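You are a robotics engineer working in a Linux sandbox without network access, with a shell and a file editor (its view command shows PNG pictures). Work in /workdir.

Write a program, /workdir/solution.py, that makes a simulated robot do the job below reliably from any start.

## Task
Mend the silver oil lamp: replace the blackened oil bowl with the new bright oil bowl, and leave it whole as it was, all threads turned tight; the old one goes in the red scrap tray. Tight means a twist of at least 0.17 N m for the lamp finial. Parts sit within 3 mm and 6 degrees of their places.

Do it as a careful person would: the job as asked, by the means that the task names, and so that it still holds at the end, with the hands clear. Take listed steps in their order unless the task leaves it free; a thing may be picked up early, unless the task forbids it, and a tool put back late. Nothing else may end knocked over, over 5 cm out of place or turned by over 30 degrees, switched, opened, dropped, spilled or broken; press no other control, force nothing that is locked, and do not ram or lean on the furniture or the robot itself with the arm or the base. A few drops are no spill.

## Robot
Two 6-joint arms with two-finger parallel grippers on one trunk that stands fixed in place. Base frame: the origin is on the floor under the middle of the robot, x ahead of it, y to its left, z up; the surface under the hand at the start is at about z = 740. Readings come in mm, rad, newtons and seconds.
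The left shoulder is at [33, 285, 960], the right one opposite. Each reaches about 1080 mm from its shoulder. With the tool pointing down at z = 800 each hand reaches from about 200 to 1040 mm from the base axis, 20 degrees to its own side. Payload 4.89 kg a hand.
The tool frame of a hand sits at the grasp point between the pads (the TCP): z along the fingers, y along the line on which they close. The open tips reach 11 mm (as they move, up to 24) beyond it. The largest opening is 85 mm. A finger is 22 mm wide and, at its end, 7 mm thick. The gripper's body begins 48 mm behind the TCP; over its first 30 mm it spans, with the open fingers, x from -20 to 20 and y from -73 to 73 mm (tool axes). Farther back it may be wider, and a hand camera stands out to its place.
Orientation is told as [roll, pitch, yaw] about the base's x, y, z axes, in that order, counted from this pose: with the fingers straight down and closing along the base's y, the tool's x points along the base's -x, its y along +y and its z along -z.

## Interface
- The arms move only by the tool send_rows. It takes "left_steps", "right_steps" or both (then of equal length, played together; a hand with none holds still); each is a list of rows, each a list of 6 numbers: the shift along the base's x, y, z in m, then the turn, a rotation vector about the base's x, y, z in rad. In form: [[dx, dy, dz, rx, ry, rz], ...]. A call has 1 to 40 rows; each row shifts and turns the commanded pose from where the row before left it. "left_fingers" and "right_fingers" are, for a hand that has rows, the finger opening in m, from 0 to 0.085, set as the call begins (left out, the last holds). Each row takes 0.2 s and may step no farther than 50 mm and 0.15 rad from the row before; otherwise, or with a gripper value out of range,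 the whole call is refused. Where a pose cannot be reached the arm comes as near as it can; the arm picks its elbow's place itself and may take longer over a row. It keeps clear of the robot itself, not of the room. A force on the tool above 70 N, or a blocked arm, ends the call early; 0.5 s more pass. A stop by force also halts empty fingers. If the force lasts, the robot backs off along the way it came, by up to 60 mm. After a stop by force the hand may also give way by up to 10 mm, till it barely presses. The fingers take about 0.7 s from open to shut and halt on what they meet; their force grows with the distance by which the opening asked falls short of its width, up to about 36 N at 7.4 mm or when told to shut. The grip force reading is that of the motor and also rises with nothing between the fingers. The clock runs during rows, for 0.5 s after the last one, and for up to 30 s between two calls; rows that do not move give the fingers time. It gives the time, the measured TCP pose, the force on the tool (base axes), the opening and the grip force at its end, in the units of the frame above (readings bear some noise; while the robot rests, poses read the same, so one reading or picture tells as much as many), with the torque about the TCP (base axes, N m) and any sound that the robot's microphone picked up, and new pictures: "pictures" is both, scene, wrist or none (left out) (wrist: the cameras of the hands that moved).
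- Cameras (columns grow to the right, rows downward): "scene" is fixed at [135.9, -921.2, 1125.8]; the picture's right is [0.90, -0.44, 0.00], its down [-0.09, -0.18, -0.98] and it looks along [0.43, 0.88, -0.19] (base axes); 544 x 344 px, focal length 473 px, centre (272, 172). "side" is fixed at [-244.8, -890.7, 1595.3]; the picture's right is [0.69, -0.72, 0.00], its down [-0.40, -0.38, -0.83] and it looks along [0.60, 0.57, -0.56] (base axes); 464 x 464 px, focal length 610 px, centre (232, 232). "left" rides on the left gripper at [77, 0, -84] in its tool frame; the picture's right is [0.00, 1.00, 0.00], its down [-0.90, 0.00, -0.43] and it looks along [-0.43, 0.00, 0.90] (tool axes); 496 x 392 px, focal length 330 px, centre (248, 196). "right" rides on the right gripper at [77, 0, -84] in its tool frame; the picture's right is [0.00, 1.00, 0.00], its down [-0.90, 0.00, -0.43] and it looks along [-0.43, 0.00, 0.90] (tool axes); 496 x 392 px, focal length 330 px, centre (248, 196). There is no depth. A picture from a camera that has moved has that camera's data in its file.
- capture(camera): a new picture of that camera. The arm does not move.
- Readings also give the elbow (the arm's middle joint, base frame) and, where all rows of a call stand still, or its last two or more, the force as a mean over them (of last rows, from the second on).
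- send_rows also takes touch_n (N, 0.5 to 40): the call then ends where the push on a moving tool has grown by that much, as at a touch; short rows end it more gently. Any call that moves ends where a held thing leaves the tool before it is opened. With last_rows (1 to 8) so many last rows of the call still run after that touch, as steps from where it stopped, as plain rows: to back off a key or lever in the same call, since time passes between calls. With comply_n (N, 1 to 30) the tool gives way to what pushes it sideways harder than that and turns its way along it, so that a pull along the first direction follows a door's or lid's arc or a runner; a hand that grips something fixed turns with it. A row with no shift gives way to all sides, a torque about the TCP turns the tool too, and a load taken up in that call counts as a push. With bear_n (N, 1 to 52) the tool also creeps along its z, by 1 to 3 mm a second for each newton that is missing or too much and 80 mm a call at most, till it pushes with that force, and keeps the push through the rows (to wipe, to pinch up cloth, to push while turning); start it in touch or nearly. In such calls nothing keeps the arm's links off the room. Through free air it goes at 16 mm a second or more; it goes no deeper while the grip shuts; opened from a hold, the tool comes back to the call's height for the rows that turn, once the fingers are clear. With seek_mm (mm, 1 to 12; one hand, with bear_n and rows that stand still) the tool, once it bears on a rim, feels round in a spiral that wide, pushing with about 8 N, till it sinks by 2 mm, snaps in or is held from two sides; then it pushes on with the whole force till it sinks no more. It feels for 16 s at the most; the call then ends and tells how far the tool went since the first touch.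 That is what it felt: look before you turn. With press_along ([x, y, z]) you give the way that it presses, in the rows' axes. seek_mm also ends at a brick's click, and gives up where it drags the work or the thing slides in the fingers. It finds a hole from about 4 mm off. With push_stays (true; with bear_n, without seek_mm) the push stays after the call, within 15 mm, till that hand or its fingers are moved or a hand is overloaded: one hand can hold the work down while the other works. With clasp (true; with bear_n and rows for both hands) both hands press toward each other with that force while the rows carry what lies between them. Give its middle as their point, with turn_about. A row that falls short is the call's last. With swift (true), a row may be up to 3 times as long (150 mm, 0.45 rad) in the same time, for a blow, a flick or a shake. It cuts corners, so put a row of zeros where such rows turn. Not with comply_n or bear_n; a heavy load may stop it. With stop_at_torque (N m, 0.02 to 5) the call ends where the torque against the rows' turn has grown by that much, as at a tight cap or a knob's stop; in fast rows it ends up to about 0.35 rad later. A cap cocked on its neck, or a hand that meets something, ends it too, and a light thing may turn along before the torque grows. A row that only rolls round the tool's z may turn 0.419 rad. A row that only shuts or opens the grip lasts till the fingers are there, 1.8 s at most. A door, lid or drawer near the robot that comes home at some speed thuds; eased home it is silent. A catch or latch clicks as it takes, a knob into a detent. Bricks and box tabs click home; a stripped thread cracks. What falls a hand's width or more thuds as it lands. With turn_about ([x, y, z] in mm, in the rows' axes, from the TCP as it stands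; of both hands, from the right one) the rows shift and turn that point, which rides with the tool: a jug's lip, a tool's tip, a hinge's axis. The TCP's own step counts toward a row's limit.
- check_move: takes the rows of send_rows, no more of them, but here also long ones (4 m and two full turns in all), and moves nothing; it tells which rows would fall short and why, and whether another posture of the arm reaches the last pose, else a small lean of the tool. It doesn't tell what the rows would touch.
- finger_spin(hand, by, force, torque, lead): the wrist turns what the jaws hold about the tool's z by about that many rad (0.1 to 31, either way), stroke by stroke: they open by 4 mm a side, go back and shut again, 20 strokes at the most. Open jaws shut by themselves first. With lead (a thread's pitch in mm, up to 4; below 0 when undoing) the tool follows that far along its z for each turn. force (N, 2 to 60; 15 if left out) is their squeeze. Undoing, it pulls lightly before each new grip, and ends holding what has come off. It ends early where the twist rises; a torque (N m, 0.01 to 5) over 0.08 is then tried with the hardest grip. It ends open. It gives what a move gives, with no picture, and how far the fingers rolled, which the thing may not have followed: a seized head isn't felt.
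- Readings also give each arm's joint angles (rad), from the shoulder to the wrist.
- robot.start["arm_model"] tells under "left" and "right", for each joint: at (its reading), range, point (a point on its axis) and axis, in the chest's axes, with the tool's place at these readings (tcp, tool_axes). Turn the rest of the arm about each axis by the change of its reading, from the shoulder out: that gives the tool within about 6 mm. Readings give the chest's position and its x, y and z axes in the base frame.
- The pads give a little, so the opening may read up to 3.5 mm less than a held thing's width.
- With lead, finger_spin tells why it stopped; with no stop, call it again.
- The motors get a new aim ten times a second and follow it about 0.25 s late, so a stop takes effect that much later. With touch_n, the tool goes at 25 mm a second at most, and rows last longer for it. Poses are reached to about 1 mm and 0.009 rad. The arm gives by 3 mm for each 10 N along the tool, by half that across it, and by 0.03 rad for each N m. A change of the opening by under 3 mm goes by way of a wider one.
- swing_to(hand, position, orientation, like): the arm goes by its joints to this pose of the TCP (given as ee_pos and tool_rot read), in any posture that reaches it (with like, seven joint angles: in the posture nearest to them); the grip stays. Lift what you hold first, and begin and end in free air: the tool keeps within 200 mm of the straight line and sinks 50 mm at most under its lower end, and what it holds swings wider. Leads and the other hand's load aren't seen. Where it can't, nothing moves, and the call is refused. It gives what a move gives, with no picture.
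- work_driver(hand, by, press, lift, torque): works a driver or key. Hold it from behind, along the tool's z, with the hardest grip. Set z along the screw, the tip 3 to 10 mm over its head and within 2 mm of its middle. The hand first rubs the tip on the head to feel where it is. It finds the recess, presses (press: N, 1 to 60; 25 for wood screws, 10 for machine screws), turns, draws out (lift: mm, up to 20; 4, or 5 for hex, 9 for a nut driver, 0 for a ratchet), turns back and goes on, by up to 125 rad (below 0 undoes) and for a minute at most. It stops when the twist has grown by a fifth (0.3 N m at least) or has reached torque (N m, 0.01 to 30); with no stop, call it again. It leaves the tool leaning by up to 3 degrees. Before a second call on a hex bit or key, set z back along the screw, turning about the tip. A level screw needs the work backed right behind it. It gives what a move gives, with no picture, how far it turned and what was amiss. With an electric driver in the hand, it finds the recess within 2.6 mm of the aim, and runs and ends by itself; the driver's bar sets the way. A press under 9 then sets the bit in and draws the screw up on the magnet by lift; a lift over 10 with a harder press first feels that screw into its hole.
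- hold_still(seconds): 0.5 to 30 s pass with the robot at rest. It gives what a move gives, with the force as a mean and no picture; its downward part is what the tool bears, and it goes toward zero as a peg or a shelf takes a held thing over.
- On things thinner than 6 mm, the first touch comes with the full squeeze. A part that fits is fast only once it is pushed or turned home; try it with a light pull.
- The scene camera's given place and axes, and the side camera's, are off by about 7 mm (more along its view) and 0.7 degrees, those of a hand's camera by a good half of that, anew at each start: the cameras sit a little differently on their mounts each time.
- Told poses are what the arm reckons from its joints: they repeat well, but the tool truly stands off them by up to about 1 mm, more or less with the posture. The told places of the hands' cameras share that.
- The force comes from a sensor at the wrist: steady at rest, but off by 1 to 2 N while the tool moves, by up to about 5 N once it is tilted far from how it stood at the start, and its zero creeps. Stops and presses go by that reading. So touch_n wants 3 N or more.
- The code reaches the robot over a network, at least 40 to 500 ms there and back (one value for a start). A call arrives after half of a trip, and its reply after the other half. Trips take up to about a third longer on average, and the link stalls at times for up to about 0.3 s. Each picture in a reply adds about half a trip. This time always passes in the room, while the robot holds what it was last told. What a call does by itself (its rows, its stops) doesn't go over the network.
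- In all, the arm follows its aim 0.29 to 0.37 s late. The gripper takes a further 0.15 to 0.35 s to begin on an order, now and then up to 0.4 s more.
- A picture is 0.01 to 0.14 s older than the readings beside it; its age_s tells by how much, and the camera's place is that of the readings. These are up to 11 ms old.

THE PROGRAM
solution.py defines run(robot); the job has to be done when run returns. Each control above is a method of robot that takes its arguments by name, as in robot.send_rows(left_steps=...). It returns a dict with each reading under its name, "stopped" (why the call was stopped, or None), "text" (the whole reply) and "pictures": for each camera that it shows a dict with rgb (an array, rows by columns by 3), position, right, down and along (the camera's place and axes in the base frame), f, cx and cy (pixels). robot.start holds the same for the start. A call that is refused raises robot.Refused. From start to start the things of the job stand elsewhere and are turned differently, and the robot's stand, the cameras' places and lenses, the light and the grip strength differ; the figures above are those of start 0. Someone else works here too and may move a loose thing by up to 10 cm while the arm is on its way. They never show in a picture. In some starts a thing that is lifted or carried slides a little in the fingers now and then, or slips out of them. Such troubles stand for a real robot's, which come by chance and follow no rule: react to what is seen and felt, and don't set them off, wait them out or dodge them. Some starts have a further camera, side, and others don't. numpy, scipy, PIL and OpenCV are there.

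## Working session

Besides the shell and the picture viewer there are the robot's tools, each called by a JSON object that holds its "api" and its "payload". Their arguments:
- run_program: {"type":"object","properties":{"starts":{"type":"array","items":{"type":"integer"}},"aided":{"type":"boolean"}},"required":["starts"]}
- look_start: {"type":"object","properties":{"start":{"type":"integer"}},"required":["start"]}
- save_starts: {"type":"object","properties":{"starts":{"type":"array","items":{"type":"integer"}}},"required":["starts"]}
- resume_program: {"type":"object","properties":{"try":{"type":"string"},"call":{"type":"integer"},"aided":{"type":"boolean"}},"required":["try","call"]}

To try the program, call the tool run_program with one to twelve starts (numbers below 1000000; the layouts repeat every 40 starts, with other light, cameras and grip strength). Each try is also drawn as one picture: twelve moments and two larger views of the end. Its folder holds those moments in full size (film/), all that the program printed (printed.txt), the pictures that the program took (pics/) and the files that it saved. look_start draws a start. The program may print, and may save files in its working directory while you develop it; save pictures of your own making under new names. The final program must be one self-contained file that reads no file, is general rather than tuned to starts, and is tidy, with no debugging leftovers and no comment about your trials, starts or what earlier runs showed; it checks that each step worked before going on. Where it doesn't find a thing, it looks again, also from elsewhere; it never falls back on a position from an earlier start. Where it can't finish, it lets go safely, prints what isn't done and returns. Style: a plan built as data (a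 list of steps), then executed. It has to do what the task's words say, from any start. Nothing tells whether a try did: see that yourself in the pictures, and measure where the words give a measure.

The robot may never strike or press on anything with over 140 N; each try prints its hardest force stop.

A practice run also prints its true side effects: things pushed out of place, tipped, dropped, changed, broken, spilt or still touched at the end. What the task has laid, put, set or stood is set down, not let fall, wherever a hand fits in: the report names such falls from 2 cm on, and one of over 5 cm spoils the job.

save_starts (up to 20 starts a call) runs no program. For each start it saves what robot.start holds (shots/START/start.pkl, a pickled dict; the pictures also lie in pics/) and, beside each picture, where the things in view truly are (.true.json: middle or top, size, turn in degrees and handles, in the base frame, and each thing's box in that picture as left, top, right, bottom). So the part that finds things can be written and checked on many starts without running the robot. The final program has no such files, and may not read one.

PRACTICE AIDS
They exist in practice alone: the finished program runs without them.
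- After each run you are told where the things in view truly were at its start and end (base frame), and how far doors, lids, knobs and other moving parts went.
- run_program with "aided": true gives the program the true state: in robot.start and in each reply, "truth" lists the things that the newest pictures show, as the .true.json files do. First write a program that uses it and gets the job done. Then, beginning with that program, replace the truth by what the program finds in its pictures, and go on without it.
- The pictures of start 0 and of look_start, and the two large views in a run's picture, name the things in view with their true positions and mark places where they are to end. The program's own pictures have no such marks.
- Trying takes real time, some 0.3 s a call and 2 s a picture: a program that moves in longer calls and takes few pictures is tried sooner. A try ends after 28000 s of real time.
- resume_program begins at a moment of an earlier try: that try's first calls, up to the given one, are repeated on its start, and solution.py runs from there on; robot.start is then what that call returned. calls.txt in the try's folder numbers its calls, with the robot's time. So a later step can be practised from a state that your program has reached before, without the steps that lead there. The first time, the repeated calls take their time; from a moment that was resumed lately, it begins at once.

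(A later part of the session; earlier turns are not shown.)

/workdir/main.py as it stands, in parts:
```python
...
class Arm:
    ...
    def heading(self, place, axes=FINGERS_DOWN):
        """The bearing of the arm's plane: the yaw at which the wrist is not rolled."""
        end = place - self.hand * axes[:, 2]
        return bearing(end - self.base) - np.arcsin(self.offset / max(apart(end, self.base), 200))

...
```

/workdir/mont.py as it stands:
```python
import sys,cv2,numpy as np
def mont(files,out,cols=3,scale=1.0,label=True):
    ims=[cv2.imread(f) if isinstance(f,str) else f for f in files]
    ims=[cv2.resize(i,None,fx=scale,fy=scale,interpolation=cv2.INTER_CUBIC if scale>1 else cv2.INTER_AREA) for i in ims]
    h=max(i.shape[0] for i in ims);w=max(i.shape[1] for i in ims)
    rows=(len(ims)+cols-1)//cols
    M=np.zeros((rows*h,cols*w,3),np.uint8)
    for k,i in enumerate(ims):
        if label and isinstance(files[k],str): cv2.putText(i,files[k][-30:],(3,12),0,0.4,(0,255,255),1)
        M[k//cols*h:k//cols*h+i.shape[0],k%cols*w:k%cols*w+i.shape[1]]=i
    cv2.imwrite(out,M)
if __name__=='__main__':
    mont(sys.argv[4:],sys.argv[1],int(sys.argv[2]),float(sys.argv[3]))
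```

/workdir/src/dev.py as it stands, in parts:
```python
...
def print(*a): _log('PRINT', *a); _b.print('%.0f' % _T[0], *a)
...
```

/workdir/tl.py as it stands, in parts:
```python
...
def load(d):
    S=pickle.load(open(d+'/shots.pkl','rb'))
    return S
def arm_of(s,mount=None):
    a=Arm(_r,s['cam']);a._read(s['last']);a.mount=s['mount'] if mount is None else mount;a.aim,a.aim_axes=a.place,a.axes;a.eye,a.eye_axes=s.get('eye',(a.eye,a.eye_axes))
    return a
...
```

{"api": "run_program", "payload": {"starts": [0,1,3,4,6,7], "aided": true}}

```text
start 0: the program ran to its end; ended at 547 s after 255 calls; force stops 0; side effects: none; picture: runs/013_start0/film.png
truly, at the start (base frame, mm): lamp foot middle [433.0, -93.0, 846.0], turned -82.0 degrees; lamp stem middle [433.0, -93.0, 825.0], turned -82.0 degrees; bright oil bowl middle [640.0, 42.0, 769.0], turned -47.0 degrees; fluted lamp collar middle [433.0, -93.0, 914.0], turned -82.0 degrees; lamp finial middle [433.0, -93.0, 949.0], turned -82.0 degrees; blackened oil bowl middle [433.0, -93.0, 883.0], turned -82.0 degrees; scrap tray top [505.0, -260.0, 756.0], turned -90.0 degrees; blue work t-shirt middle [699.0, 340.0, 790.0], its own corners (two of the hem, then the upper outer ends) [[656.0, 241.0, 746.0], [675.0, 274.0, 745.0], [739.0, 244.0, 774.0], [724.0, 244.0, 748.0]], the middle of its top edge [720.0, 399.0, 822.0], 13% lying open; folded blue t-shirt middle [745.0, -586.0, 769.0], turned -90.0 degrees; folded blue t-shirt middle [759.0, -584.0, 749.0], turned -91.0 degrees; washing basket middle [785.0, 344.0, 770.0], turned -90.0 degrees
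truly, at the end (base frame, mm): lamp foot middle [434.0, -93.0, 846.0], turned -82.0 degrees; lamp stem middle [434.0, -93.0, 825.0], turned -82.0 degrees; bright oil bowl middle [434.0, -93.0, 883.0], turned -82.0 degrees; fluted lamp collar middle [434.0, -93.0, 914.0], turned -82.0 degrees; lamp finial middle [434.0, -93.0, 949.0], turned -127.0 degrees; blackened oil bowl middle [505.0, -259.0, 773.0], turned -97.0 degrees; scrap tray top [505.0, -260.0, 756.0], turned -90.0 degrees
473 Setback: the fingers did not close on the finial.
479 Setback: the fingers did not close on the finial.
486 Setback: the fingers did not close on the finial.
492 Setback: the fingers did not close on the finial.
501 Setback: the fingers did not close on the finial.
509 Setback: the fingers did not close on the finial.
515 Setback: the fingers did not close on the finial.
521 Setback: the fingers did not close on the finial.
527 Setback: the fingers did not close on the finial.
535 Setback: the fingers did not close on the finial.
535 Stopped: the fingers did not close on the finial.
535 Not done: screw the finial tight; check the lamp and take the hands away.

start 1: the program ran to its end; ended at 498 s after 276 calls; force stops 0; side effects: none; picture: runs/013_start1/film.png
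truly, at the start (base frame, mm): lamp foot middle [428.0, -153.0, 846.0], turned -66.0 degrees; lamp stem middle [428.0, -153.0, 825.0], turned -66.0 degrees; bright oil bowl middle [517.0, -2.0, 769.0], turned -29.0 degrees; fluted lamp collar middle [428.0, -153.0, 914.0], turned -66.0 degrees; lamp finial middle [428.0, -153.0, 949.0], turned -66.0 degrees; blackened oil bowl middle [428.0, -153.0, 883.0], turned -66.0 degrees; scrap tray top [505.0, -310.0, 756.0], turned -90.0 degrees; red scrap tray middle [505.0, -310.0, 764.0], turned -90.0 degrees; blue work board middle [515.0, -150.0, 746.0], turned -90.0 degrees
truly, at the end (base frame, mm): lamp foot middle [429.0, -154.0, 846.0], turned -66.0 degrees; lamp stem middle [429.0, -154.0, 825.0], turned -66.0 degrees; bright oil bowl middle [429.0, -154.0, 883.0], turned -64.0 degrees; fluted lamp collar middle [430.0, -154.0, 914.0], turned -76.0 degrees; lamp finial middle [429.0, -154.0, 949.0], turned -104.0 degrees; blackened oil bowl middle [506.0, -310.0, 773.0], turned -90.0 degrees; scrap tray top [505.0, -310.0, 756.0], turned -90.0 degrees
425 Setback: the fingers did not close on the finial.
430 Setback: the fingers did not close on the finial.
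434 Setback: the fingers did not close on the finial.
441 Setback: the fingers did not close on the finial.
451 Setback: the fingers did not close on the finial.
458 Setback: the fingers did not close on the finial.
468 Setback: the fingers did not close on the finial.
476 Setback: the fingers did not close on the finial.
481 Setback: the fingers did not close on the finial.
486 Setback: the fingers did not close on the finial.
486 Stopped: the fingers did not close on the finial.
486 Not done: screw the finial tight; check the lamp and take the hands away.

start 3: the program ran to its end; ended at 517 s after 237 calls; force stops 0; side effects: none; picture: runs/013_start3/film.png
truly, at the start (base frame, mm): lamp foot middle [340.0, 29.0, 846.0], turned -141.0 degrees; lamp stem middle [340.0, 29.0, 825.0], turned -141.0 degrees; bright oil bowl middle [501.0, 107.0, 769.0], turned 78.0 degrees; fluted lamp collar middle [340.0, 29.0, 914.0], turned -141.0 degrees; lamp finial middle [340.0, 29.0, 949.0], turned -141.0 degrees; blackened oil bowl middle [340.0, 29.0, 883.0], turned -141.0 degrees; scrap tray top [405.0, -210.0, 756.0], turned -90.0 degrees; lamp leaflet middle [751.0, -58.0, 873.0], turned -89.0 degrees; red scrap tray middle [405.0, -210.0, 764.0], turned -90.0 degrees
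truly, at the end (base frame, mm): lamp foot middle [341.0, 29.0, 846.0], turned -142.0 degrees; lamp stem middle [341.0, 29.0, 825.0], turned -142.0 degrees; bright oil bowl middle [341.0, 30.0, 883.0], turned 75.0 degrees; fluted lamp collar middle [340.0, 29.0, 914.0], turned -142.0 degrees; lamp finial middle [341.0, 29.0, 949.0], turned -45.0 degrees; blackened oil bowl middle [405.0, -210.0, 773.0], turned -172.0 degrees; scrap tray top [405.0, -210.0, 756.0], turned -90.0 degrees; folded blue t-shirt middle [645.0, -536.0, 769.0], turned -90.0 degrees
517 The lamp is mended and the blackened bowl is in the scrap tray.

start 4: the program ran to its end; ended at 509 s after 255 calls; force stops 0; side effects: none; picture: runs/013_start4/film.png
truly, at the start (base frame, mm): lamp foot middle [364.0, 85.0, 846.0], turned -90.0 degrees; lamp stem middle [364.0, 85.0, 825.0], turned -90.0 degrees; bright oil bowl middle [533.0, 78.0, 769.0], turned -93.0 degrees; fluted lamp collar middle [364.0, 85.0, 914.0], turned -90.0 degrees; lamp finial middle [364.0, 85.0, 949.0], turned -90.0 degrees; blackened oil bowl middle [364.0, 85.0, 883.0], turned -90.0 degrees; scrap tray top [419.0, -81.0, 756.0], turned 134.0 degrees; red scrap tray middle [419.0, -81.0, 764.0], turned 134.0 degrees; blue work t-shirt middle [599.0, 440.0, 790.0], its own corners (two of the hem, then the upper outer ends) [[556.0, 341.0, 746.0], [575.0, 374.0, 745.0], [639.0, 344.0, 774.0], [624.0, 344.0, 748.0]], the middle of its top edge [620.0, 499.0, 822.0], 13% lying open; blue work board middle [415.0, 0.0, 746.0], turned -90.0 degrees; lamp leaflet middle [757.0, -44.0, 873.0], turned -100.0 degrees
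truly, at the end (base frame, mm): lamp foot middle [364.0, 84.0, 846.0], turned -87.0 degrees; lamp stem middle [364.0, 84.0, 825.0], turned -87.0 degrees; bright oil bowl middle [365.0, 84.0, 883.0], turned -88.0 degrees; fluted lamp collar middle [364.0, 84.0, 914.0], turned -100.0 degrees; lamp finial middle [364.0, 84.0, 949.0], turned 50.0 degrees; blackened oil bowl middle [418.0, -81.0, 773.0], turned -100.0 degrees; blue work t-shirt middle [599.0, 440.0, 790.0], its own corners (two of the hem, then the upper outer ends) [[556.0, 341.0, 746.0], [575.0, 374.0, 745.0], [639.0, 344.0, 774.0], [624.0, 344.0, 748.0]], the middle of its top edge [620.0, 499.0, 822.0], 13% lying open
488 Setback: the fingers did not close on the finial.
500 Stopped: row 1 steps farther than a row can; nothing moved.
500 Not done: screw the finial tight; check the lamp and take the hands away.

start 6: the program ran to its end; ended at 651 s after 286 calls; force stops 0; side effects: none; picture: runs/013_start6/film.png
truly, at the start (base frame, mm): lamp foot middle [447.0, -61.0, 846.0], turned -72.0 degrees; lamp stem middle [447.0, -61.0, 825.0], turned -72.0 degrees; bright oil bowl middle [505.0, 124.0, 769.0], turned 12.0 degrees; fluted lamp collar middle [447.0, -61.0, 914.0], turned -72.0 degrees; lamp finial middle [447.0, -61.0, 949.0], turned -72.0 degrees; blackened oil bowl middle [447.0, -61.0, 883.0], turned -72.0 degrees; scrap tray top [405.0, -210.0, 756.0], turned -90.0 degrees; red scrap tray middle [405.0, -210.0, 764.0], turned -90.0 degrees; blue work t-shirt middle [599.0, 391.0, 790.0], its own corners (two of the hem, then the upper outer ends) [[556.0, 292.0, 746.0], [574.0, 324.0, 745.0], [639.0, 294.0, 774.0], [624.0, 294.0, 748.0]], the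 middle of its top edge [620.0, 450.0, 822.0], 13% lying open; folded blue t-shirt middle [646.0, -536.0, 769.0], turned -89.0 degrees
truly, at the end (base frame, mm): lamp foot middle [448.0, -61.0, 846.0], turned -72.0 degrees; lamp stem middle [448.0, -61.0, 825.0], turned -72.0 degrees; bright oil bowl middle [447.0, -62.0, 883.0], turned 1.0 degrees; fluted lamp collar middle [448.0, -62.0, 914.0], turned -62.0 degrees; lamp finial middle [448.0, -61.0, 949.0], turned -124.0 degrees; blackened oil bowl middle [405.0, -210.0, 773.0], turned -89.0 degrees; scrap tray top [405.0, -210.0, 756.0], turned -90.0 degrees; folded blue t-shirt middle [646.0, -536.0, 769.0], turned -89.0 degrees
202 Setback: the collar slipped out of the fingers.
307 Setback: the bright bowl slipped out of the fingers.
553 Setback: the fingers did not close on the finial.
560 Setback: the fingers did not close on the finial.
567 Setback: the fingers did not close on the finial.
577 Setback: the fingers did not close on the finial.
590 Setback: the fingers did not close on the finial.
599 Setback: the fingers did not close on the finial.
606 Setback: the fingers did not close on the finial.
618 Setback: the fingers did not close on the finial.
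626 Setback: the fingers did not close on the finial.
638 Setback: the fingers did not close on the finial.
638 Stopped: the fingers did not close on the finial.
638 Not done: screw the finial tight; check the lamp and take the hands away.

start 7: the program ran to its end; ended at 505 s after 272 calls; force stops 0; side effects: none; picture: runs/013_start7/film.png
truly, at the start (base frame, mm): lamp foot middle [384.0, -56.0, 846.0], turned -104.0 degrees; lamp stem middle [384.0, -56.0, 825.0], turned -104.0 degrees; bright oil bowl middle [536.0, 122.0, 769.0], turned -72.0 degrees; fluted lamp collar middle [384.0, -56.0, 914.0], turned -104.0 degrees; lamp finial middle [384.0, -56.0, 949.0], turned -104.0 degrees; blackened oil bowl middle [384.0, -56.0, 883.0], turned -104.0 degrees; scrap tray top [405.0, -210.0, 756.0], turned -90.0 degrees; lamp leaflet middle [726.0, -80.0, 873.0], turned -89.0 degrees; blue work t-shirt middle [599.0, 390.0, 790.0], its own corners (two of the hem, then the upper outer ends) [[556.0, 291.0, 746.0], [575.0, 324.0, 745.0], [639.0, 294.0, 774.0], [624.0, 294.0, 748.0]], the middle of its top edge [620.0, 449.0, 822.0], 13% lying open
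truly, at the end (base frame, mm): lamp foot middle [384.0, -56.0, 846.0], turned -104.0 degrees; lamp stem middle [384.0, -56.0, 825.0], turned -104.0 degrees; bright oil bowl middle [384.0, -56.0, 883.0], turned -103.0 degrees; fluted lamp collar middle [384.0, -56.0, 914.0], turned -99.0 degrees; lamp finial middle [384.0, -56.0, 949.0], turned -148.0 degrees; blackened oil bowl middle [406.0, -210.0, 773.0], turned -124.0 degrees; scrap tray top [405.0, -210.0, 756.0], turned -90.0 degrees; folded blue t-shirt middle [645.0, -536.0, 769.0], turned -90.0 degrees
259 Setback: the collar is not between the fingers.
430 Setback: the fingers did not close on the finial.
440 Setback: the fingers did not close on the finial.
445 Setback: the fingers did not close on the finial.
450 Setback: the fingers did not close on the finial.
455 Setback: the fingers did not close on the finial.
461 Setback: the fingers did not close on the finial.
471 Setback: the fingers did not close on the finial.
476 Setback: the fingers did not close on the finial.
485 Setback: the fingers did not close on the finial.
493 Setback: the fingers did not close on the finial.
493 Stopped: the fingers did not close on the finial.
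493 Not done: screw the finial tight; check the lamp and take the hands away.
```

```bash
cd /workdir && awk '/>screw_down/{f=1} f' runs/013_start0/log.txt | grep -v PIC | cut -c1-190 | tail -n +38 | head -60; echo; awk '/>tighten/{f=1} f' runs/013_start3/log.txt | cut -c1-170 | head -40
```

```text
 451.3  #203 r 3 [0. 0. 0.] 0.00 fingers=0.0 -> [433.5 -92.4 962.5] j7 -2.85 F [-0.3  0.6 -0.1] Tz -0.03 w 24.5
 452.7  #204 r 2 [ 0.   0.  -2.5] 0.00 -> [433.5 -92.4 962.5] j7 -2.85 F [-1.3 -0.9  4.6] Tz -0.03 w 24.5
 457.9  #205 r 21 [ 0.   0.  -0.9] -5.70 stop_at_torque=0.1 -> [433.8 -92.5 961.5] j7 2.86 F [-0.6  0.1  3. ] Tz 0.01 w 23.9
 460.1  #206 r 2 [0.  0.  2.5] 0.00 -> [433.8 -92.5 961.5] j7 2.85 F [-0.1  0.  -0.3] Tz -0.03 w 23.9
 462.7  #207 r 2 [0. 0. 0.] 0.00 fingers=0.0386 -> [433.6 -92.4 962.2] j7 2.85 F [-0.3 -0.6  0. ] Tz -0.01 w 39.1
 466.8  #208 r 16 [0.  0.  0.9] 5.70 -> [433.7 -92.4 963.6] j7 -2.85 F [ 0.1 -0.5 -0.5] Tz -0.01 w 39.1
 466.8  <best_fit (0.99, lamp [434.  -92.6 752. ] y90.0 t0.0)
 468.7  #210 r 2 [ 0.2 -0.   0. ] 0.00 -> [433.8 -92.4 963.6] j7 -2.84 F [-0.3 -0.5 -0.4] Tz -0.01 w 39.1
 470.9  #211 r 3 [0. 0. 0.] 0.00 fingers=0.0 -> [433.9 -92.5 966.1] j7 -2.84 F [-1.2 -1.6  4.5] Tz -0.01 w 19.5
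 473.2  #212 r 2 [0. 0. 0.] 0.00 fingers=0.0386 -> [433.9 -92.5 966.1] j7 -2.84 F [-0.4 -0.3 -0.4] Tz -0.01 w 39.1
 473.2 PRINT Setback: the fingers did not close on the finial.
 473.2 >screw_down
 474.6  #213 r 2 [0. 0. 0.] -0.00 -> [433.9 -92.5 966.1] j7 -2.84 F [-0.1 -0.3 -0.6] Tz -0.01 w 39.1
 474.6  <best_fit (1.00, lamp [433.7 -92.8 752. ] y90.0 t0.0)
 477.3  #215 r 3 [0. 0. 0.] 0.00 fingers=0.0 -> [433.9 -92.5 966.2] j7 -2.84 F [ 0.  -0.5 -0.4] Tz -0.01 w 19.5
 479.0  #216 r 2 [0. 0. 0.] 0.00 fingers=0.0386 -> [433.9 -92.5 966.2] j7 -2.84 F [ 0.2 -0.1 -0.5] Tz -0.01 w 39.1
 479.0 PRINT Setback: the fingers did not close on the finial.
 479.0 >screw_down
 480.6  #217 r 2 [0. 0. 0.] -0.00 -> [434.  -92.6 964.1] j7 -2.84 F [-0.4 -0.4 -0.2] Tz 0.0 w 39.1
 480.6  <best_fit (0.99, lamp [433.8 -93.  752. ] y90.0 t0.0)
 483.5  #219 r 3 [0. 0. 0.] 0.00 fingers=0.0 -> [434.6 -92.2 966.2] j7 -2.85 F [-0.5 -1.2  4.6] Tz -0.02 w 19.5
 485.6  #220 r 2 [0. 0. 0.] 0.00 fingers=0.0386 -> [434.6 -92.2 966.1] j7 -2.84 F [-0.3 -0.7 -0.3] Tz -0.01 w 39.1
 485.6 PRINT Setback: the fingers did not close on the finial.
 485.6 >screw_down
 487.0  #221 r 2 [0. 0. 0.] -0.00 -> [434.1 -92.4 964.1] j7 -2.84 F [-0.4 -0.6  0.3] Tz 0.0 w 39.1
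 487.0  <best_fit (1.00, lamp [433.8 -92.5 752. ] y90.0 t0.0)
 489.6  #223 r 3 [0. 0. 0.] 0.00 fingers=0.0 -> [434.3 -92.3 966.1] j7 -2.84 F [-0.3 -1.   4.7] Tz -0.02 w 19.5
 492.0  #224 r 2 [0. 0. 0.] 0.00 fingers=0.0386 -> [434.3 -92.3 966.1] j7 -2.84 F [-0.3 -0.8 -0.4] Tz -0.02 w 39.1
 492.0 PRINT Setback: the fingers did not close on the finial.
 492.0 >screw_down
 493.4  #225 r 2 [0. 0. 0.] 0.00 -> [434.6 -92.5 964.1] j7 -2.84 F [-0.2 -0.5 -0.1] Tz -0.01 w 39.1
 493.4  <best_fit (1.00, lamp [433.9 -92.6 752. ] y90.0 t0.0)
 495.3  #227 r 2 [-0.4  0.   0. ] 0.00 -> [433.1 -92.8 964.1] j7 -2.84 F [ 0.3 -0.7 -0.1] Tz 0.01 w 39.1
 496.6  #228 r 2 [0.5 0.2 0. ] 0.00 -> [434.4 -92.6 964. ] j7 -2.84 F [-0.3 -0.4  0.1] Tz -0.02 w 39.1
 498.6  #229 r 3 [0. 0. 0.] 0.00 fingers=0.0 -> [434.7 -92.4 966.3] j7 -2.84 F [-0.5 -1.1  4.8] Tz -0.01 w 19.5
 500.9  #230 r 2 [0. 0. 0.] 0.00 fingers=0.0386 -> [434.7 -92.4 966.3] j7 -2.84 F [-0.4 -0.5 -0.1] Tz -0.02 w 39.1
 500.9 PRINT Setback: the fingers did not close on the finial.
 500.9 >screw_down
 502.3  #231 r 2 [0. 0. 0.] -0.00 -> [434.6 -92.5 964.2] j7 -2.84 F [-0.3 -0.6  0. ] Tz 0.0 w 39.1
 502.3  <best_fit (1.00, lamp [433.6 -92.7 752. ] y90.0 t0.0)
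 504.1  #233 r 2 [-0.5 -0.   0. ] 0.00 -> [433.3 -92.7 964.2] j7 -2.84 F [-0.2 -0.5 -0.7] Tz -0.01 w 39.1
 506.3  #234 r 3 [0. 0. 0.] 0.00 fingers=0.0 -> [433.8 -92.5 966. ] j7 -2.84 F [-0.8 -0.9  4.7] Tz -0.02 w 19.5
 508.6  #235 r 2 [0. 0. 0.] 0.00 fingers=0.0386 -> [433.8 -92.5 966. ] j7 -2.84 F [ 0.1 -0.3 -0.5] Tz -0.01 w 39.1
 508.6 PRINT Setback: the fingers did not close on the finial.
 508.6 >screw_down
 510.0  #236 r 2 [0. 0. 0.] 0.00 -> [433.4 -92.5 964.2] j7 -2.84 F [-0.3 -0.5 -0.5] Tz 0.0 w 39.1
 510.0  <best_fit (1.00, lamp [433.7 -92.6 752. ] y90.0 t0.0)
 512.6  #238 r 3 [0. 0. 0.] 0.00 fingers=0.0 -> [433.9 -92.5 966.2] j7 -2.84 F [ 0.1 -0.7  4.8] Tz -0.02 w 19.5
 514.8  #239 r 2 [0. 0. 0.] 0.00 fingers=0.0386 -> [433.9 -92.5 966.2] j7 -2.84 F [-0.3 -0.5 -0.1] Tz -0.01 w 39.1
 514.8 PRINT Setback: the fingers did not close on the finial.
 514.8 >screw_down
 516.2  #240 r 2 [0. 0. 0.] 0.00 -> [434.  -92.7 964.1] j7 -2.84 F [-0.1 -0.5 -0.2] Tz 0.0 w 39.1
 516.2  <best_fit (0.99, lamp [433.9 -92.8 752. ] y90.0 t0.0)
 518.8  #242 r 3 [0. 0. 0.] 0.00 fingers=0.0 -> [434.2 -92.6 966.5] j7 -2.85 F [-0.6 -1.   4.7] Tz -0.02 w 19.5
 521.0  #243 r 2 [0. 0. 0.] 0.00 fingers=0.0386 -> [434.2 -92.6 966.5] j7 -2.85 F [-0.3 -0.3 -0.4] Tz 0.0 w 39.1
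 521.0 PRINT Setback: the fingers did not close on the finial.
 521.0 >screw_down
 522.4  #244 r 2 [0. 0. 0.] -0.00 -> [433.9 -92.5 964.1] j7 -2.85 F [-0.1 -0.5 -0.6] Tz -0.01 w 39.1
 522.4  <best_fit (1.00, lamp [433.7 -92.5 752. ] y90.0 t0.0)
 525.1  #246 r 3 [0. 0. 0.] 0.00 fingers=0.0 -> [434.4 -92.2 966.2] j7 -2.84 F [-0.4 -1.   4. ] Tz -0.02 w 19.5

 484.5  >tighten
 486.3   #219 r 4 [0. 0. 0.] -0.00 -> [340.4  29.1 962.1] j7 0.50 F [-0.1 -0.6 -0.4] Tz -0.01 w 38.5
 488.4   #220 r 6 [ 0.   0.  -7.1] 1.70 -> [340.3  29.1 954.8] j7 -1.20 F [ 0.3 -0.4 -0.2] Tz 0.01 w 38.5
 488.4   #221 PIC 41 foot 341,29,752 y-142 t0; new 341,29,866 y75 t0; col 340,29,900 y-142 t0; fin 341,29,928 y-13 t0; old 405,-210,756 y-172 t0; tray 405,-210,752 y-90 t
 488.4   <best_fit (1.00, lamp [340.5  29.  752. ] y90.0 t0.0)
 491.1   #222 r 3 [0. 0. 0.] 0.00 fingers=0.0 -> [340.3  29.1 955. ] j7 -1.20 F [0.6 0.  0. ] Tz 0.0 w 24.4
 492.4   #223 r 2 [ 0.   0.  -3.5] 0.00 -> [340.4  29.1 955. ] j7 -1.20 F [-1.  -1.9  9.8] Tz 0.0 w 24.4
 493.8   #224 r 2 [0. 0. 0.] -0.07 -> [340.4  29.1 954.9] j7 -1.14 F [-1.  -1.2  9.4] Tz 0.1 w 24.4
 495.1   #225 r 2 [0. 0. 0.] -0.07 -> [340.4  29.1 954.9] j7 -1.07 F [-0.4 -1.7  9.7] Tz 0.09 w 24.4
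 496.5   #226 r 2 [0. 0. 0.] -0.07 -> [340.4  29.2 954.9] j7 -1.00 F [-0.8 -1.7  9.5] Tz 0.12 w 24.4
 497.8   #227 r 2 [0. 0. 0.] -0.07 -> [340.4  29.2 954.9] j7 -0.93 F [-0.8 -1.5  9.1] Tz 0.14 w 24.4
 499.1   #228 r 2 [0. 0. 0.] -0.07 -> [340.4  29.2 954.9] j7 -0.86 F [ 0.1 -1.8  9.7] Tz 0.17 w 24.4
 500.5   #229 r 2 [0. 0. 0.] -0.07 -> [340.4  29.2 954.9] j7 -0.79 F [-0.6 -1.8  9.4] Tz 0.19 w 24.4
 501.8   #230 r 2 [0. 0. 0.] -0.07 -> [340.5  29.2 954.8] j7 -0.72 F [-0.6 -1.7  7.4] Tz 0.23 w 24.4
 503.2   #231 r 2 [0. 0. 0.] -0.07 -> [340.4  29.3 954.8] j7 -0.65 F [-0.7 -1.7  7. ] Tz 0.25 w 24.4
 504.5   #232 r 2 [0.  0.  3.5] 0.00 -> [340.4  29.2 954.8] j7 -0.65 F [ 0.  -0.2  0. ] Tz 0.16 w 24.4
 506.2   #233 r 2 [0. 0. 0.] 0.00 fingers=0.0386 -> [340.4  29.2 954.8] j7 -0.64 F [ 0.3 -0.8 -0.4] Tz 0.02 w 39.2
 506.2  <tighten True
 506.2 >inspect
 508.2  #234 r 5 [ 0.1 -0.1 49. ] 0.00 fingers=0.06 -> [ 340.2   29.1 1004.4] j7 -0.64 F [ 0.1 -0.2 -1.1] Tz -0.01 w 60.1
 508.2  #235 PIC 42 foot 341,29,752 y-142 t0; new 341,30,866 y75 t0; col 340,29,900 y-142 t0; fin 341,29,928 y-45 t0; old 405,-210,756 y-172 t0; tray 405,-210,752 y-90 t0
 508.2  <best_fit (1.00, lamp [341.   29.4 752. ] y90.0 t0.0)
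 508.2   <best_fit (0.68, bright bowl [340.8  29.8 866. ] y147.0 t0.0)
 508.2  <sits_on_rod True
 508.2  <sits_on_rod True
 508.2   <best_fit (0.79, finial [340.6  29.4 928. ] y-167.5 t0.0)
 508.2  <sits_on_rod True
 508.2  >withdraw right
 511.4   #236 r 8 [ 0.  0. 90.] -0.64 -> [ 340.1   28.9 1094.3] j7 -0.00 F [ 0.2 -0.1 -0.6] Tz -0.01 w 60.1
 516.6   #237 r 21 [  99.3 -648.9   58. ] -1.56 -> [ 439.4 -620.9 1151.5] j7 -0.01 F [ 0.3 -0.4  0. ] Tz 0.02 w 60.1
 516.6 PRINT The lamp is mended and the blackened bowl is in the scrap tray.
 516.6 cpu 8.124242879
```

```bash
cd /workdir && awk '$1>470' runs/013_start4/log.txt | grep -v PIC | cut -c1-170 | head -50
```

```text
 473.9  #237 l 21 [ 0.   0.  -0.9] -5.70 stop_at_torque=0.1 -> [364.5  84.6 959.9] j7 -2.80 F [-0.7  0.2  2.5] Tz 0.02 w 24.8
 476.0  #238 l 2 [0.  0.  2.5] 0.00 -> [364.5  84.6 959.9] j7 -2.80 F [-0.5  0.  -0.3] Tz -0.03 w 24.8
 478.6  #239 l 2 [0. 0. 0.] 0.00 fingers=0.0386 -> [364.5  84.6 960.8] j7 -2.80 F [-0.1  0.4 -0.3] Tz 0.0 w 38.9
 482.5  #240 l 16 [0.  0.  0.9] 5.70 -> [364.4  84.6 962.5] j7 2.90 F [-1.1  1.2 -0.6] Tz -0.01 w 38.9
 482.5  <best_fit (1.00, lamp [364.5  84.5 752. ] y90.0 t0.0)
 483.9  #242 l 2 [ 0.2 -0.2  0. ] 0.00 -> [364.4  84.6 962.5] j7 2.90 F [-0.8  1.1 -0.9] Tz -0.02 w 38.9
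 485.8  #243 l 3 [0. 0. 0.] 0.00 fingers=0.0 -> [364.6  84.7 966.3] j7 2.89 F [-0.8 -2.2  3.5] Tz 0.01 w 19.6
 488.0  #244 l 2 [0. 0. 0.] 0.00 fingers=0.0386 -> [364.6  84.  966.3] j7 2.90 F [-0.6  0.6 -0.4] Tz -0.01 w 38.9
 488.0 PRINT Setback: the fingers did not close on the finial.
 488.0 >screw_down
 489.2  #245 l 2 [0. 0. 0.] -0.00 -> [364.5  84.  962.5] j7 2.90 F [-0.9  0.4 -0.4] Tz 0.01 w 38.9
 489.2  <best_fit (1.00, lamp [364.1  84.5 752. ] y90.0 t0.0)
 491.4  #247 l 3 [0. 0. 0.] 0.00 fingers=0.0 -> [364.6  84.1 962.7] j7 2.89 F [-0.7  1.2  0.4] Tz -0.02 w 24.8
 492.6  #248 l 2 [ 0.   0.  -2.5] 0.00 -> [364.6  84.1 962.7] j7 2.89 F [-1.3  1.8  5.1] Tz -0.01 w 24.8
 497.3  #249 l 40 [ 0.   0.  -0.9] -5.70 stop_at_torque=0.1 -> [363.9  84.4 962.3] j7 0.13 F [-0.7  0.6  0. ] Tz -0.08 w 24.8 stopped in row 20 (left hand): the torque gr
 498.9  #250 l 2 [0. 0. 0.] 0.00 fingers=0.0386 -> [363.9  84.4 962.3] j7 0.14 F [-0.4  0.3 -0.2] Tz 0.01 w 38.3
 498.9  >tighten
 500.5   #251 l 4 [0. 0. 0.] 0.00 -> [363.9  84.4 962.3] j7 0.14 F [-0.6  0.3 -0.3] Tz 0.0 w 38.3
 500.5 PRINT Stopped: row 1 steps farther than a row can; nothing moved.
 500.5 PRINT Not done: screw the finial tight; check the lamp and take the hands away.
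 500.5 >give_up
 502.2  #252 l 2 [0. 0. 0.] 0.00 fingers=0.05 -> [363.9  84.4 962.3] j7 0.14 F [-0.8  0.7 -0.2] Tz 0.01 w 50.4
 502.2  >withdraw left
 504.3   #253 l 7 [  0.    0.  131.7] -0.13 -> [ 363.7   84.6 1093.8] j7 0.01 F [-0.7  0.4 -1.2] Tz 0.0 w 50.4
 508.7   #254 l 18 [ 75.9 535.6  58. ] 1.34 -> [ 440.3  619.9 1152.9] j7 0.00 F [-0.4  0.3 -0.6] Tz 0.0 w 50.4
 508.7 cpu 7.318812234
```

```bash
cd /workdir && awk '/>carry finial to_rod/{f=1} f' runs/013_start0/log.txt | grep -v PIC | cut -c1-260 | head -48; grep -h "stopped in" runs/013_start0/log.txt | cut -c1-300 | head -3; grep -n "stopped" runs/013_start0/calls.txt | head -5 | cut -c1-600
```

```text
 330.0 >carry finial to_rod
 330.0  >pick finial [418.3  56.8 752. ] y66.5 t0.0 None
 333.0   #152 r 10 [ -13.3  151.4 -147. ] 0.25 fingers=0.0386 -> [419.   58.3 856.8] j7 -0.00 F [-0.1 -0.1  0.2] Tz -0.01 w 38.4
 333.0   <best_fit (0.80, finial [418.2  56.7 752. ] y66.5 t0.0)
 335.4   #154 r 4 [-0.1 -0.1  0. ] -0.00 -> [419.   58.3 856.9] j7 -0.00 F [-0.2 -0.3  0. ] Tz -0.01 w 38.4
 340.3   #155 r 20 [  0.    0.  -80.5] 0.00 touch_n=4.5 -> [419.   57.9 776.2] j7 -0.00 F [-0.2 -0.6  0.3] Tz 0.01 w 38.4
 340.3   <best_fit (0.80, finial [418.4  57.2 752. ] y66.5 t0.0)
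 342.2   #157 r 2 [-0.3 -0.4  0. ] 0.00 -> [419.1  57.9 776.2] j7 -0.00 F [-0.1 -0.9  0.3] Tz -0.01 w 38.4
 343.6   #158 r 2 [-0.4 -0.4  0. ] 0.00 -> [418.6  56.9 776. ] j7 -0.00 F [ 0.  -0.4  0. ] Tz 0.0 w 38.4
 345.5   #159 r 3 [0. 0. 0.] 0.00 fingers=0.0 -> [418.6  56.9 776. ] j7 -0.00 F [ 0.  -0.7 -0.2] Tz -0.01 w 24.5
 345.5   <best_fit (0.73, finial [418.4  56.8 752. ] y66.5 t0.0)
 345.5  HOLD finial [ 0.3 -0.  24. ] [   0.    -0.4 -100. ]
 348.4  #161 r 7 [ 0.   0.  80.5] -0.00 -> [418.6  56.9 855.9] j7 -0.00 F [-0.2 -0.7 -0.9] Tz -0.03 w 24.5
 348.4  >to_rod
 348.4   >enter_rod
 354.0    #162 r 23 [  15.4 -149.1  147. ] 2.60 -> [ 433.7  -91.8 1003.3] j7 -2.84 F [-0.1 -0.2 -0.5] Tz -0.01 w 24.5
 354.0    <best_fit (1.00, lamp [433.5 -92.5 752. ] y90.0 t0.0)
 354.0     <best_fit (0.74, finial [434.  -91.9 979.5] y-145.1 t0.6)
 354.0     <best_fit (0.79, finial [433.9 -92.1 978.8] y-145.1 t1.4)
 354.0    HOLD finial [ 0.3  0.  23.8] [   0.    -0.4 -100. ]
 354.0    <study_hold True
 356.5    #164 r 4 [-0.4 -0.5  0. ] -0.00 -> [ 433.2  -92.5 1003.3] j7 -2.84 F [ 0.  -0.5 -0.4] Tz -0.02 w 24.5
 359.0    #165 r 8 [  0.    0.  -36.5] 0.00 touch_n=3.5 -> [433.2 -92.5 966.3] j7 -2.85 F [-0.1 -0.4 -0.5] Tz 0.0 w 24.5
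 361.5    #166 r 10 [  0.   0. -13.] 0.00 touch_n=3.5 -> [433.1 -92.6 958. ] j7 -2.85 F [-0.7 -1.2  0.2] Tz 0.0 w 24.5 stopped in row 8 (right hand): the force on the tool changed by as much as was asked; the commanded pose now l
 361.5   <enter_rod True
 361.5 >screw_down
 362.8  #167 r 2 [ 0.   0.  -2.5] 0.00 -> [433.1 -92.6 958. ] j7 -2.85 F [-1.2 -1.6  5. ] Tz 0.03 w 24.5
 367.9  #168 r 21 [ 0.   0.  -0.9] -5.70 stop_at_torque=0.1 -> [433.1 -92.5 957.1] j7 2.85 F [-0.3 -0.9  3. ] Tz 0.02 w 24.5
 369.3  #169 r 2 [0.  0.  2.5] 0.00 -> [433.1 -92.5 957.1] j7 2.85 F [ 0.2 -0.1 -2.8] Tz -0.04 w 24.5
 371.1  #170 r 2 [0. 0. 0.] 0.00 fingers=0.0386 -> [433.2 -92.6 958.2] j7 2.85 F [-0.3 -0.7 -0.5] Tz -0.01 w 38.4
 375.2  #171 r 16 [ 0.   0.  -2.1] 5.70 -> [433.4 -92.4 956.9] j7 -2.85 F [ 0.1 -0.7 -0.1] Tz -0.01 w 38.4
 375.2  <best_fit (1.00, lamp [433.9 -92.8 752. ] y90.0 t0.0)
 377.1  #173 r 2 [ 0.4 -0.2  0. ] 0.00 -> [433.4 -92.4 956.9] j7 -2.85 F [ 0.1 -0.8 -0.3] Tz -0.01 w 38.4
 378.4  #174 r 2 [ 0.4 -0.2  0. ] 0.00 -> [434.1 -92.6 957.1] j7 -2.85 F [-0.3 -0.6 -0.2] Tz -0.01 w 38.4
 380.4  #175 r 3 [0. 0. 0.] 0.00 fingers=0.0 -> [434.  -92.3 957.2] j7 -2.85 F [-0.5  0.8  0.2] Tz -0.01 w 24.5
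 381.7  #176 r 2 [ 0.   0.  -2.5] 0.00 -> [434.  -92.3 957.2] j7 -2.85 F [-1.7 -1.   7.2] Tz 0.01 w 24.5
 386.9  #177 r 21 [ 0.   0.  -0.9] -5.70 stop_at_torque=0.1 -> [433.9 -92.2 956. ] j7 2.85 F [0.8 2.2 4.6] Tz 0.02 w 24.5
 388.2  #178 r 2 [0.  0.  2.5] 0.00 -> [433.8 -92.5 956.1] j7 2.85 F [0.9 2.2 0.1] Tz 0.02 w 24.5
 390.1  #179 r 2 [0. 0. 0.] 0.00 fingers=0.0386 -> [433.6 -92.6 956.2] j7 2.85 F [-0.3 -0.3 -0.3] Tz -0.01 w 39.1
 394.2  #180 r 16 [0.  0.  0.9] 5.70 -> [433.7 -92.4 958.6] j7 -2.85 F [-0.1 -0.4 -0.4] Tz 0.0 w 39.1
 394.2  <best_fit (1.00, lamp [433.6 -92.7 752. ] y90.0 t0.0)
 396.9  #182 r 3 [0. 0. 0.] 0.00 fingers=0.0 -> [433.8 -92.4 958.7] j7 -2.85 F [ 0.  -0.6 -0.2] Tz -0.01 w 24.8
 398.3  #183 r 2 [ 0.   0.  -2.5] 0.00 -> [433.8 -92.4 958.7] j7 -2.85 F [-1.6 -1.4  7.1] Tz -0.01 w 24.8
 403.8  #184 r 21 [ 0.   0.  -0.9] -5.70 stop_at_torque=0.1 -> [433.8 -92.2 957.8] j7 2.85 F [-0.5 -1.3  5. ] Tz 0.01 w 24.8
 405.2  #185 r 2 [0.  0.  2.5] 0.00 -> [433.8 -92.2 957.8] j7 2.85 F [ 0.2 -0.6  0.3] Tz 0.02 w 24.8
 406.9  #186 r 2 [0. 0. 0.] 0.00 fingers=0.0386 -> [433.8 -92.2 957.8] j7 2.85 F [-0.2 -0.4  0. ] Tz 0.0 w 39.1
 411.1  #187 r 16 [0.  0.  0.9] 5.70 -> [433.5 -92.8 959.4] j7 -2.85 F [ 0.1 -0.6  0. ] Tz -0.01 w 39.1
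 411.1  <best_fit (1.00, lamp [433.4 -92.6 752. ] y90.0 t0.0)
 166.8    #75 r 31 [   0.     0.  -102.2] 0.00 touch_n=3.5 -> [418.5  57.  775.7] j7 0.00 F [-0.4 -0.2  0.4] Tz 0.0 w 24.5 stopped in row 24 (right hand): the force on the tool changed by as much as was asked; the commanded pose now 
 202.4    #90 r 30 [  0.    0.  -99.3] 0.00 touch_n=3.5 -> [508.1 125.9 776.2] j7 0.00 F [-0.2 -0.4  0.2] Tz 0.0 w 31.6 stopped in row 26 (right hand): the force on the tool changed by as much as was asked; the commanded pose now 
 243.0    #108 r 26 [  0.    0.  -76.3] 0.00 touch_n=3.5 -> [ 504.2 -259.1  788.2] j7 -0.04 F [-0.5 -0.3  0.1] Tz 0.0 w 24.5 stopped in row 22 (right hand): the force on the tool changed by as much as was asked; the commanded pose now 
```

```bash
cd /workdir && sed -n '180,181p;162p' runs/013_start0/calls.txt | cut -c1-500; python3 - <<'EOF'
from tl import *
for st in (4,0):
    S=load(f'runs/013_start{st}')
    for s in S[::3]:
        a=arm_of(s);l=s['last'];c=s['cam']
        print(st,s['n'],c,np.round(l[c+'_tool_rot'],3).tolist(),'j7',l[c+'_joint angles'][6],'twist %.3f'%(a.yaw-a.heading(a.place,a.axes)),s['where'][-2:])
EOF
```

```text
162 354.0 s send_rows
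180 394.2 s send_rows
181 394.6 s capture
4 3 left [0.002, 0.0, 0.0] j7 0.67 twist 0.671 ['survey', 'overviews']
4 12 left [0.004, 0.0, -0.239] j7 0.295 twist 0.295 ['w', 'calibrate']
4 25 left [-0.001, -0.003, 2.897] j7 -2.852 twist -2.853 ['unscrew', 'grip_finial']
4 54 left [-0.001, -0.003, 2.902] j7 -2.847 twist -2.848 ['unscrew', 'grip_finial']
4 81 left [0.0, 0.004, -0.197] j7 0.003 twist 0.003 ['w', 'to_board']
4 91 left [0.0, -0.001, -0.525] j7 0.007 twist 0.006 ['w', 'pick']
4 103 left [0.002, 0.004, -0.533] j7 0.002 twist 0.000 ['pick', 'hover']
4 115 left [0.0, -0.004, -0.723] j7 0.009 twist 0.007 ['w', 'set_down']
4 125 left [0.002, 0.0, -0.391] j7 0.005 twist 0.004 ['pick', 'close_on']
4 141 left [-0.002, 0.002, -0.168] j7 -0.002 twist -0.003 ['pick', 'hover']
4 149 left [-0.002, 0.002, -0.532] j7 0.0 twist 0.000 ['enter_rod', 'hover']
4 165 left [0.0, 0.0, -0.199] j7 0.002 twist -0.001 ['pick', 'close_on']
4 189 left [0.0, 0.003, 0.712] j7 1.244 twist 1.245 ['tighten', 'grip_finial']
4 220 left [0.0, -0.002, 2.367] j7 2.901 twist 2.900 ['screw_down', 'grip_finial']
4 241 left [0.002, 0.002, 2.367] j7 2.899 twist 2.899 ['screw_down', 'grip_finial']
0 3 right [-0.002, 0.0, 0.002] j7 0.424 twist -0.424 ['survey', 'overviews']
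0 10 right [0.005, 0.0, 2.243] j7 -1.801 twist 1.799 ['w', 'calibrate']
0 19 right [0.0, -0.003, -2.401] j7 2.848 twist -2.849 ['unscrew', 'grip_finial']
0 43 right [-0.002, -0.002, -2.405] j7 2.852 twist -2.852 ['unscrew', 'grip_finial']
0 64 right [0.0, -0.003, -2.403] j7 2.852 twist -2.851 ['unscrew', 'grip_finial']
0 80 right [0.002, 0.002, 0.452] j7 -0.005 twist 0.004 ['pick', 'hover']
0 93 right [0.003, 0.0, 0.693] j7 0.0 twist 0.001 ['w', 'set_down']
0 104 right [-0.002, 0.002, 0.096] j7 0.002 twist -0.002 ['to_tray', 'hover']
0 113 right [-0.001, -0.005, 0.48] j7 0.005 twist -0.007 ['pick', 'hover']
0 123 right [0.003, 0.0, -0.128] j7 0.574 twist -0.575 ['enter_rod', 'hover']
0 135 right [0.002, 0.004, 0.693] j7 0.0 twist -0.000 ['w', 'pick']
0 153 right [-0.004, 0.0, 0.703] j7 -0.002 twist -0.000 ['pick', 'hover']
0 163 right [0.007, 0.0, -2.99] j7 -2.841 twist 2.841 ['enter_rod', 'hover']
0 188 right [0.004, -0.004, -2.99] j7 -2.845 twist 2.845 ['screw_down', 'grip_finial']
0 209 right [0.002, -0.003, -2.991] j7 -2.845 twist 2.844 ['screw_down', 'grip_finial']
0 222 right [0.0, 0.0, -2.993] j7 -2.843 twist 2.843 ['screw_down', 'grip_finial']
0 237 right [0.0, 0.004, -2.993] j7 -2.841 twist 2.842 ['screw_down', 'grip_finial']
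0 249 right [0.003, -0.004, -2.995] j7 -2.841 twist 2.840 ['screw_down', 'grip_finial']
```

```bash
cd /workdir && awk '/>screw_down/{f=1} f' runs/013_start4/log.txt | grep -v PIC | cut -c1-200 | head -26; for s in 0 1 3 4 6 7; do echo "start $s: $(grep -c '>tighten' runs/013_start$s/log.txt) tighten, $(grep -c seek_mm runs/013_start$s/log.txt) seek"; grep -E "HOLD" runs/013_start$s/log.txt | awk '{$1="";printf "%s;", $0}' | sed 's/HOLD//g; s/  */ /g'; echo; done
```

```text
 350.0 >screw_down
 351.2  #174 l 2 [ 0.   0.  -2.5] 0.00 -> [363.4  85.  957.8] j7 2.85 F [-0.2  0.3 11.8] Tz -0.01 w 24.5
 356.6  #175 l 21 [ 0.   0.  -0.9] -5.70 stop_at_torque=0.1 -> [363.5  85.1 956.6] j7 -2.85 F [-0.3 -2.6  8.5] Tz 0.01 w 24.5
 357.7  #176 l 2 [0.  0.  2.5] 0.00 -> [363.4  85.4 956.7] j7 -2.85 F [-0.1 -3.1  2.8] Tz -0.01 w 24.5
 359.7  #177 l 2 [0. 0. 0.] 0.00 fingers=0.0386 -> [363.4  85.1 956.6] j7 -2.85 F [-0.8  0.2 -0.3] Tz 0.0 w 39.2
 363.7  #178 l 16 [ 0.   0.  -6.3] 5.70 -> [362.9  86.  949.7] j7 2.85 F [-0.4  1.2 -0.3] Tz -0.01 w 39.2
 363.7  <best_fit (1.00, lamp [363.8  84.9 752. ] y90.0 t0.0)
 365.1  #180 l 2 [ 0.6 -0.8  0. ] 0.00 -> [363.8  85.5 949.8] j7 2.85 F [-0.6  0.7 -0.7] Tz 0.0 w 39.2
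 366.2  #181 l 2 [ 0.1 -0.5  0. ] 0.00 -> [363.3  84.6 949.7] j7 2.85 F [-0.7  1.1  0.1] Tz 0.0 w 39.2
 367.4  #182 l 2 [0.4 0.1 0. ] 0.00 -> [364.   84.2 949.7] j7 2.85 F [-0.9  0.5 -0.3] Tz 0.0 w 39.2
 369.6  #183 l 3 [0. 0. 0.] 0.00 fingers=0.0 -> [364.1  84.2 949.8] j7 2.85 F [-0.7  0.9 -0.3] Tz 0.0 w 24.5
 370.8  #184 l 2 [ 0.   0.  -2.5] 0.00 -> [364.1  84.2 949.8] j7 2.85 F [-1.7  1.7  7. ] Tz 0.0 w 24.5
 371.8  #185 l 21 [ 0.   0.  -0.9] -5.70 stop_at_torque=0.1 -> [364.   84.1 949.8] j7 2.67 F [0.3 2.3 0.3] Tz -0.04 w 24.5 stopped in row 3 (left hand): the torque grew by the amount asked; the comman
 373.6  #186 l 2 [0. 0. 0.] 0.00 fingers=0.0386 -> [364.   84.2 949.8] j7 2.71 F [-0.7  0.5 -0.1] Tz -0.01 w 38.9
 373.6  >tighten
 375.2   #187 l 4 [0. 0. 0.] 0.00 -> [364.   84.2 949.8] j7 2.71 F [-0.4  0.1  0.1] Tz -0.01 w 38.9
 377.0   #188 l 5 [0.  0.  5.2] -1.46 -> [363.9  84.2 954.7] j7 1.24 F [ 0.1  0.3 -0.2] Tz 0.0 w 38.9
 377.0   <best_fit (1.00, lamp [363.6  84.7 752. ] y90.0 t0.0)
 379.1   #190 l 3 [0. 0. 0.] 0.00 fingers=0.0 -> [363.6  84.5 954.6] j7 1.25 F [-2.   2.4 -0.2] Tz -0.01 w 24.5
 380.3   #191 l 2 [ 0.   0.  -3.5] 0.00 -> [363.9  84.3 954.7] j7 1.25 F [-4.9  3.7  7.5] Tz 0.0 w 24.5
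 381.5   #192 l 2 [0. 0. 0.] -0.07 -> [364.2  84.2 954.7] j7 1.18 F [-4.8  3.7  7.2] Tz 0.0 w 24.5
 382.7   #193 l 2 [0. 0. 0.] -0.07 -> [363.9  84.4 954.6] j7 1.11 F [-4.7  3.8  7.4] Tz -0.02 w 24.5
 383.8   #194 l 2 [0. 0. 0.] -0.07 -> [364.1  84.3 954.6] j7 1.04 F [-4.2  3.8  8. ] Tz 0.03 w 24.5
 385.0   #195 l 2 [0. 0. 0.] -0.07 -> [364.1  84.3 954.6] j7 0.97 F [-4.6  3.6  7.5] Tz 0.04 w 24.5
 386.2   #196 l 2 [0. 0. 0.] -0.07 -> [364.   84.5 954.5] j7 0.90 F [-3.6  3.2  7.1] Tz 0.01 w 24.5
 387.4   #197 l 2 [0. 0. 0.] -0.07 -> [364.3  84.3 954.6] j7 0.83 F [-5.1  3.5  7.3] Tz 0.01 w 24.5
start 0: 0 tighten, 0 seek
 finial [ 0.2 0. 20.4] [ -0.3 -0. -100. ]; collar [-0. -0. 24.3] [ 0.2 0.2 -100. ]; collar [-0. 0. 23.9] [ 0.2 0.2 -100. ]; blackened bowl [-0.1 0. 32.1] [ 0. -0.3 -100. ]; blackened bowl [-0.1 -0. 31.8] [ -0. -0.3 -100. ]; bright bowl [ 0.1 -0. 31.9] [ -0.5 -0.1 -100. ]; bright bowl [ 0.1 0. 31.8] [ -0.5 -0.1 -100. ]; collar [-0.4 0. 23.9] [ 0.4 0.2 -100. ]; collar [-0.4 -0. 23.9] [ 0.4 0.2 -100. ]; finial [ 0.3 -0. 24. ] [ 0. -0.4 -100. ]; finial [ 0.3 0. 23.8] [ 0. -0.4 -100. ];
start 1: 0 tighten, 0 seek
 finial [-0.2 0. 20.3] [ -0.2 0. -100. ]; collar [-0.3 -0. 24.2] [ -0.3 0. -100. ]; collar [-0.3 0. 24. ] [ -0.3 -0. -100. ]; blackened bowl [ 0.2 -0. 32.2] [ -0.1 0. -100. ]; blackened bowl [ 0.2 0. 31.9] [ -0.1 -0. -100. ]; bright bowl [ 0.2 0. 31.7] [ -0.2 -0. -100. ]; bright bowl [ 0.2 -0. 31.7] [ -0.2 -0. -100. ]; collar [ 0.1 -0. 24.4] [ 0.2 0. -100. ]; collar [ 0.1 0. 24.4] [ 0.2 0. -100. ]; finial [-0.1 -0. 24.2] [ 0. 0.2 -100. ]; finial [-0.1 0. 18. ] [ 0. 0.2 -100. ];
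start 3: 1 tighten, 0 seek
 finial [ 0.1 0. 20.5] [ -0. 0.4 -100. ]; collar [ 0. -0. 25.] [ -0.2 -0. -100. ]; collar [ 0. 0. 24.] [ -0.2 -0. -100. ]; blackened bowl [-0.4 -0. 31.9] [ 0.4 -0.4 -100. ]; blackened bowl [-0.4 -0. 31.4] [ 0.4 -0.4 -100. ]; bright bowl [ 0. -0. 31.3] [ -0.2 -0.4 -100. ]; bright bowl [ 0. 0. 31.2] [ -0.2 -0.4 -100. ]; collar [ 0.5 0. 24.4] [ 0.2 -0.4 -100. ]; collar [ 0.5 -0. 24.4] [ 0.2 -0.4 -100. ]; finial [ 0.5 0. 24. ] [ 0.2 0. -100. ]; finial [ 0.5 0. 22.8] [ 0.2 -0. -100. ];
start 4: 2 tighten, 1 seek
 finial [-0.4 -0. 21.5] [ -0.4 -0.2 -100. ]; collar [ 0.1 0. 24.2] [ -0.2 0. -100. ]; collar [ 0.1 -0. 23.8] [ -0.2 0. -100. ]; blackened bowl [ 0. -0. 32.] [ 0.4 0.2 -100. ]; blackened bowl [ 0. 0. 31.6] [ 0.4 0.2 -100. ]; bright bowl [-0.4 0. 32.1] [ 0. 0.2 -100. ]; bright bowl [-0.4 -0. 32. ] [ -0. 0.2 -100. ]; collar [ 0.1 0. 24.1] [ 0.2 -0.2 -100. ]; collar [ 0.1 0. 24.1] [ 0.2 -0.2 -100. ]; finial [-0. -0. 24.5] [ 0. 0. -100.]; finial [-0. -0. 24.4] [ -0. -0. -100.];
start 6: 0 tighten, 0 seek
 finial [-0.2 0. 19. ] [ 0. 0. -100.]; collar [-0.1 -0. 24.8] [ -0.3 0. -100. ]; collar [-0.1 0. 24.6] [ -0.3 0. -100. ]; collar [-0.1 0. 26.3] [ -0.3 -0. -100. ]; blackened bowl [ 0.6 -0. 32.3] [ 0. 0.2 -100. ]; blackened bowl [ 0.6 -0. 31.8] [ 0. 0.2 -100. ]; bright bowl [ 0.1 -0. 31.9] [ -0.1 0.3 -100. ]; bright bowl [-0.3 -0. 30.9] [ -0.2 0.3 -100. ]; bright bowl [-0.3 0. 35.3] [ -0.2 0.3 -100. ]; collar [-0.3 -0. 24.7] [ -0.3 0.5 -100. ]; collar [-0.3 0. 24.8] [ -0.3 0.5 -100. ]; finial [-0.6 -0. 24.2] [ 0.2 0. -100. ]; finial [-0.6 0. 22.6] [ 0.2 0. -100. ];
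start 7: 0 tighten, 0 seek
 finial [ 0.4 0. 20.3] [ -0.2 -0.2 -100. ]; collar [ 0.3 0. 24.7] [ -0.2 -0.4 -100. ]; collar [ 0.3 0. 24.4] [ -0.2 -0.4 -100. ]; blackened bowl [ 0.3 0. 32.3] [ 0. -0.2 -100. ]; blackened bowl [ 0.3 -0. 31.6] [ -0. -0.2 -100. ]; bright bowl [ 0.3 0. 32. ] [ -0.3 0.4 -100. ]; bright bowl [ 0.3 0. 32. ] [ -0.3 0.4 -100. ]; collar [-0. -0. 23.8] [ -0.3 0.4 -100. ]; collar [-0. -0. 23.9] [ -0.3 0.4 -100. ]; finial [-0.2 0. 24.2] [ -0.2 -0.4 -100. ]; finial [-0.2 -0. 24.2] [ -0.2 -0.4 -100. ];
```

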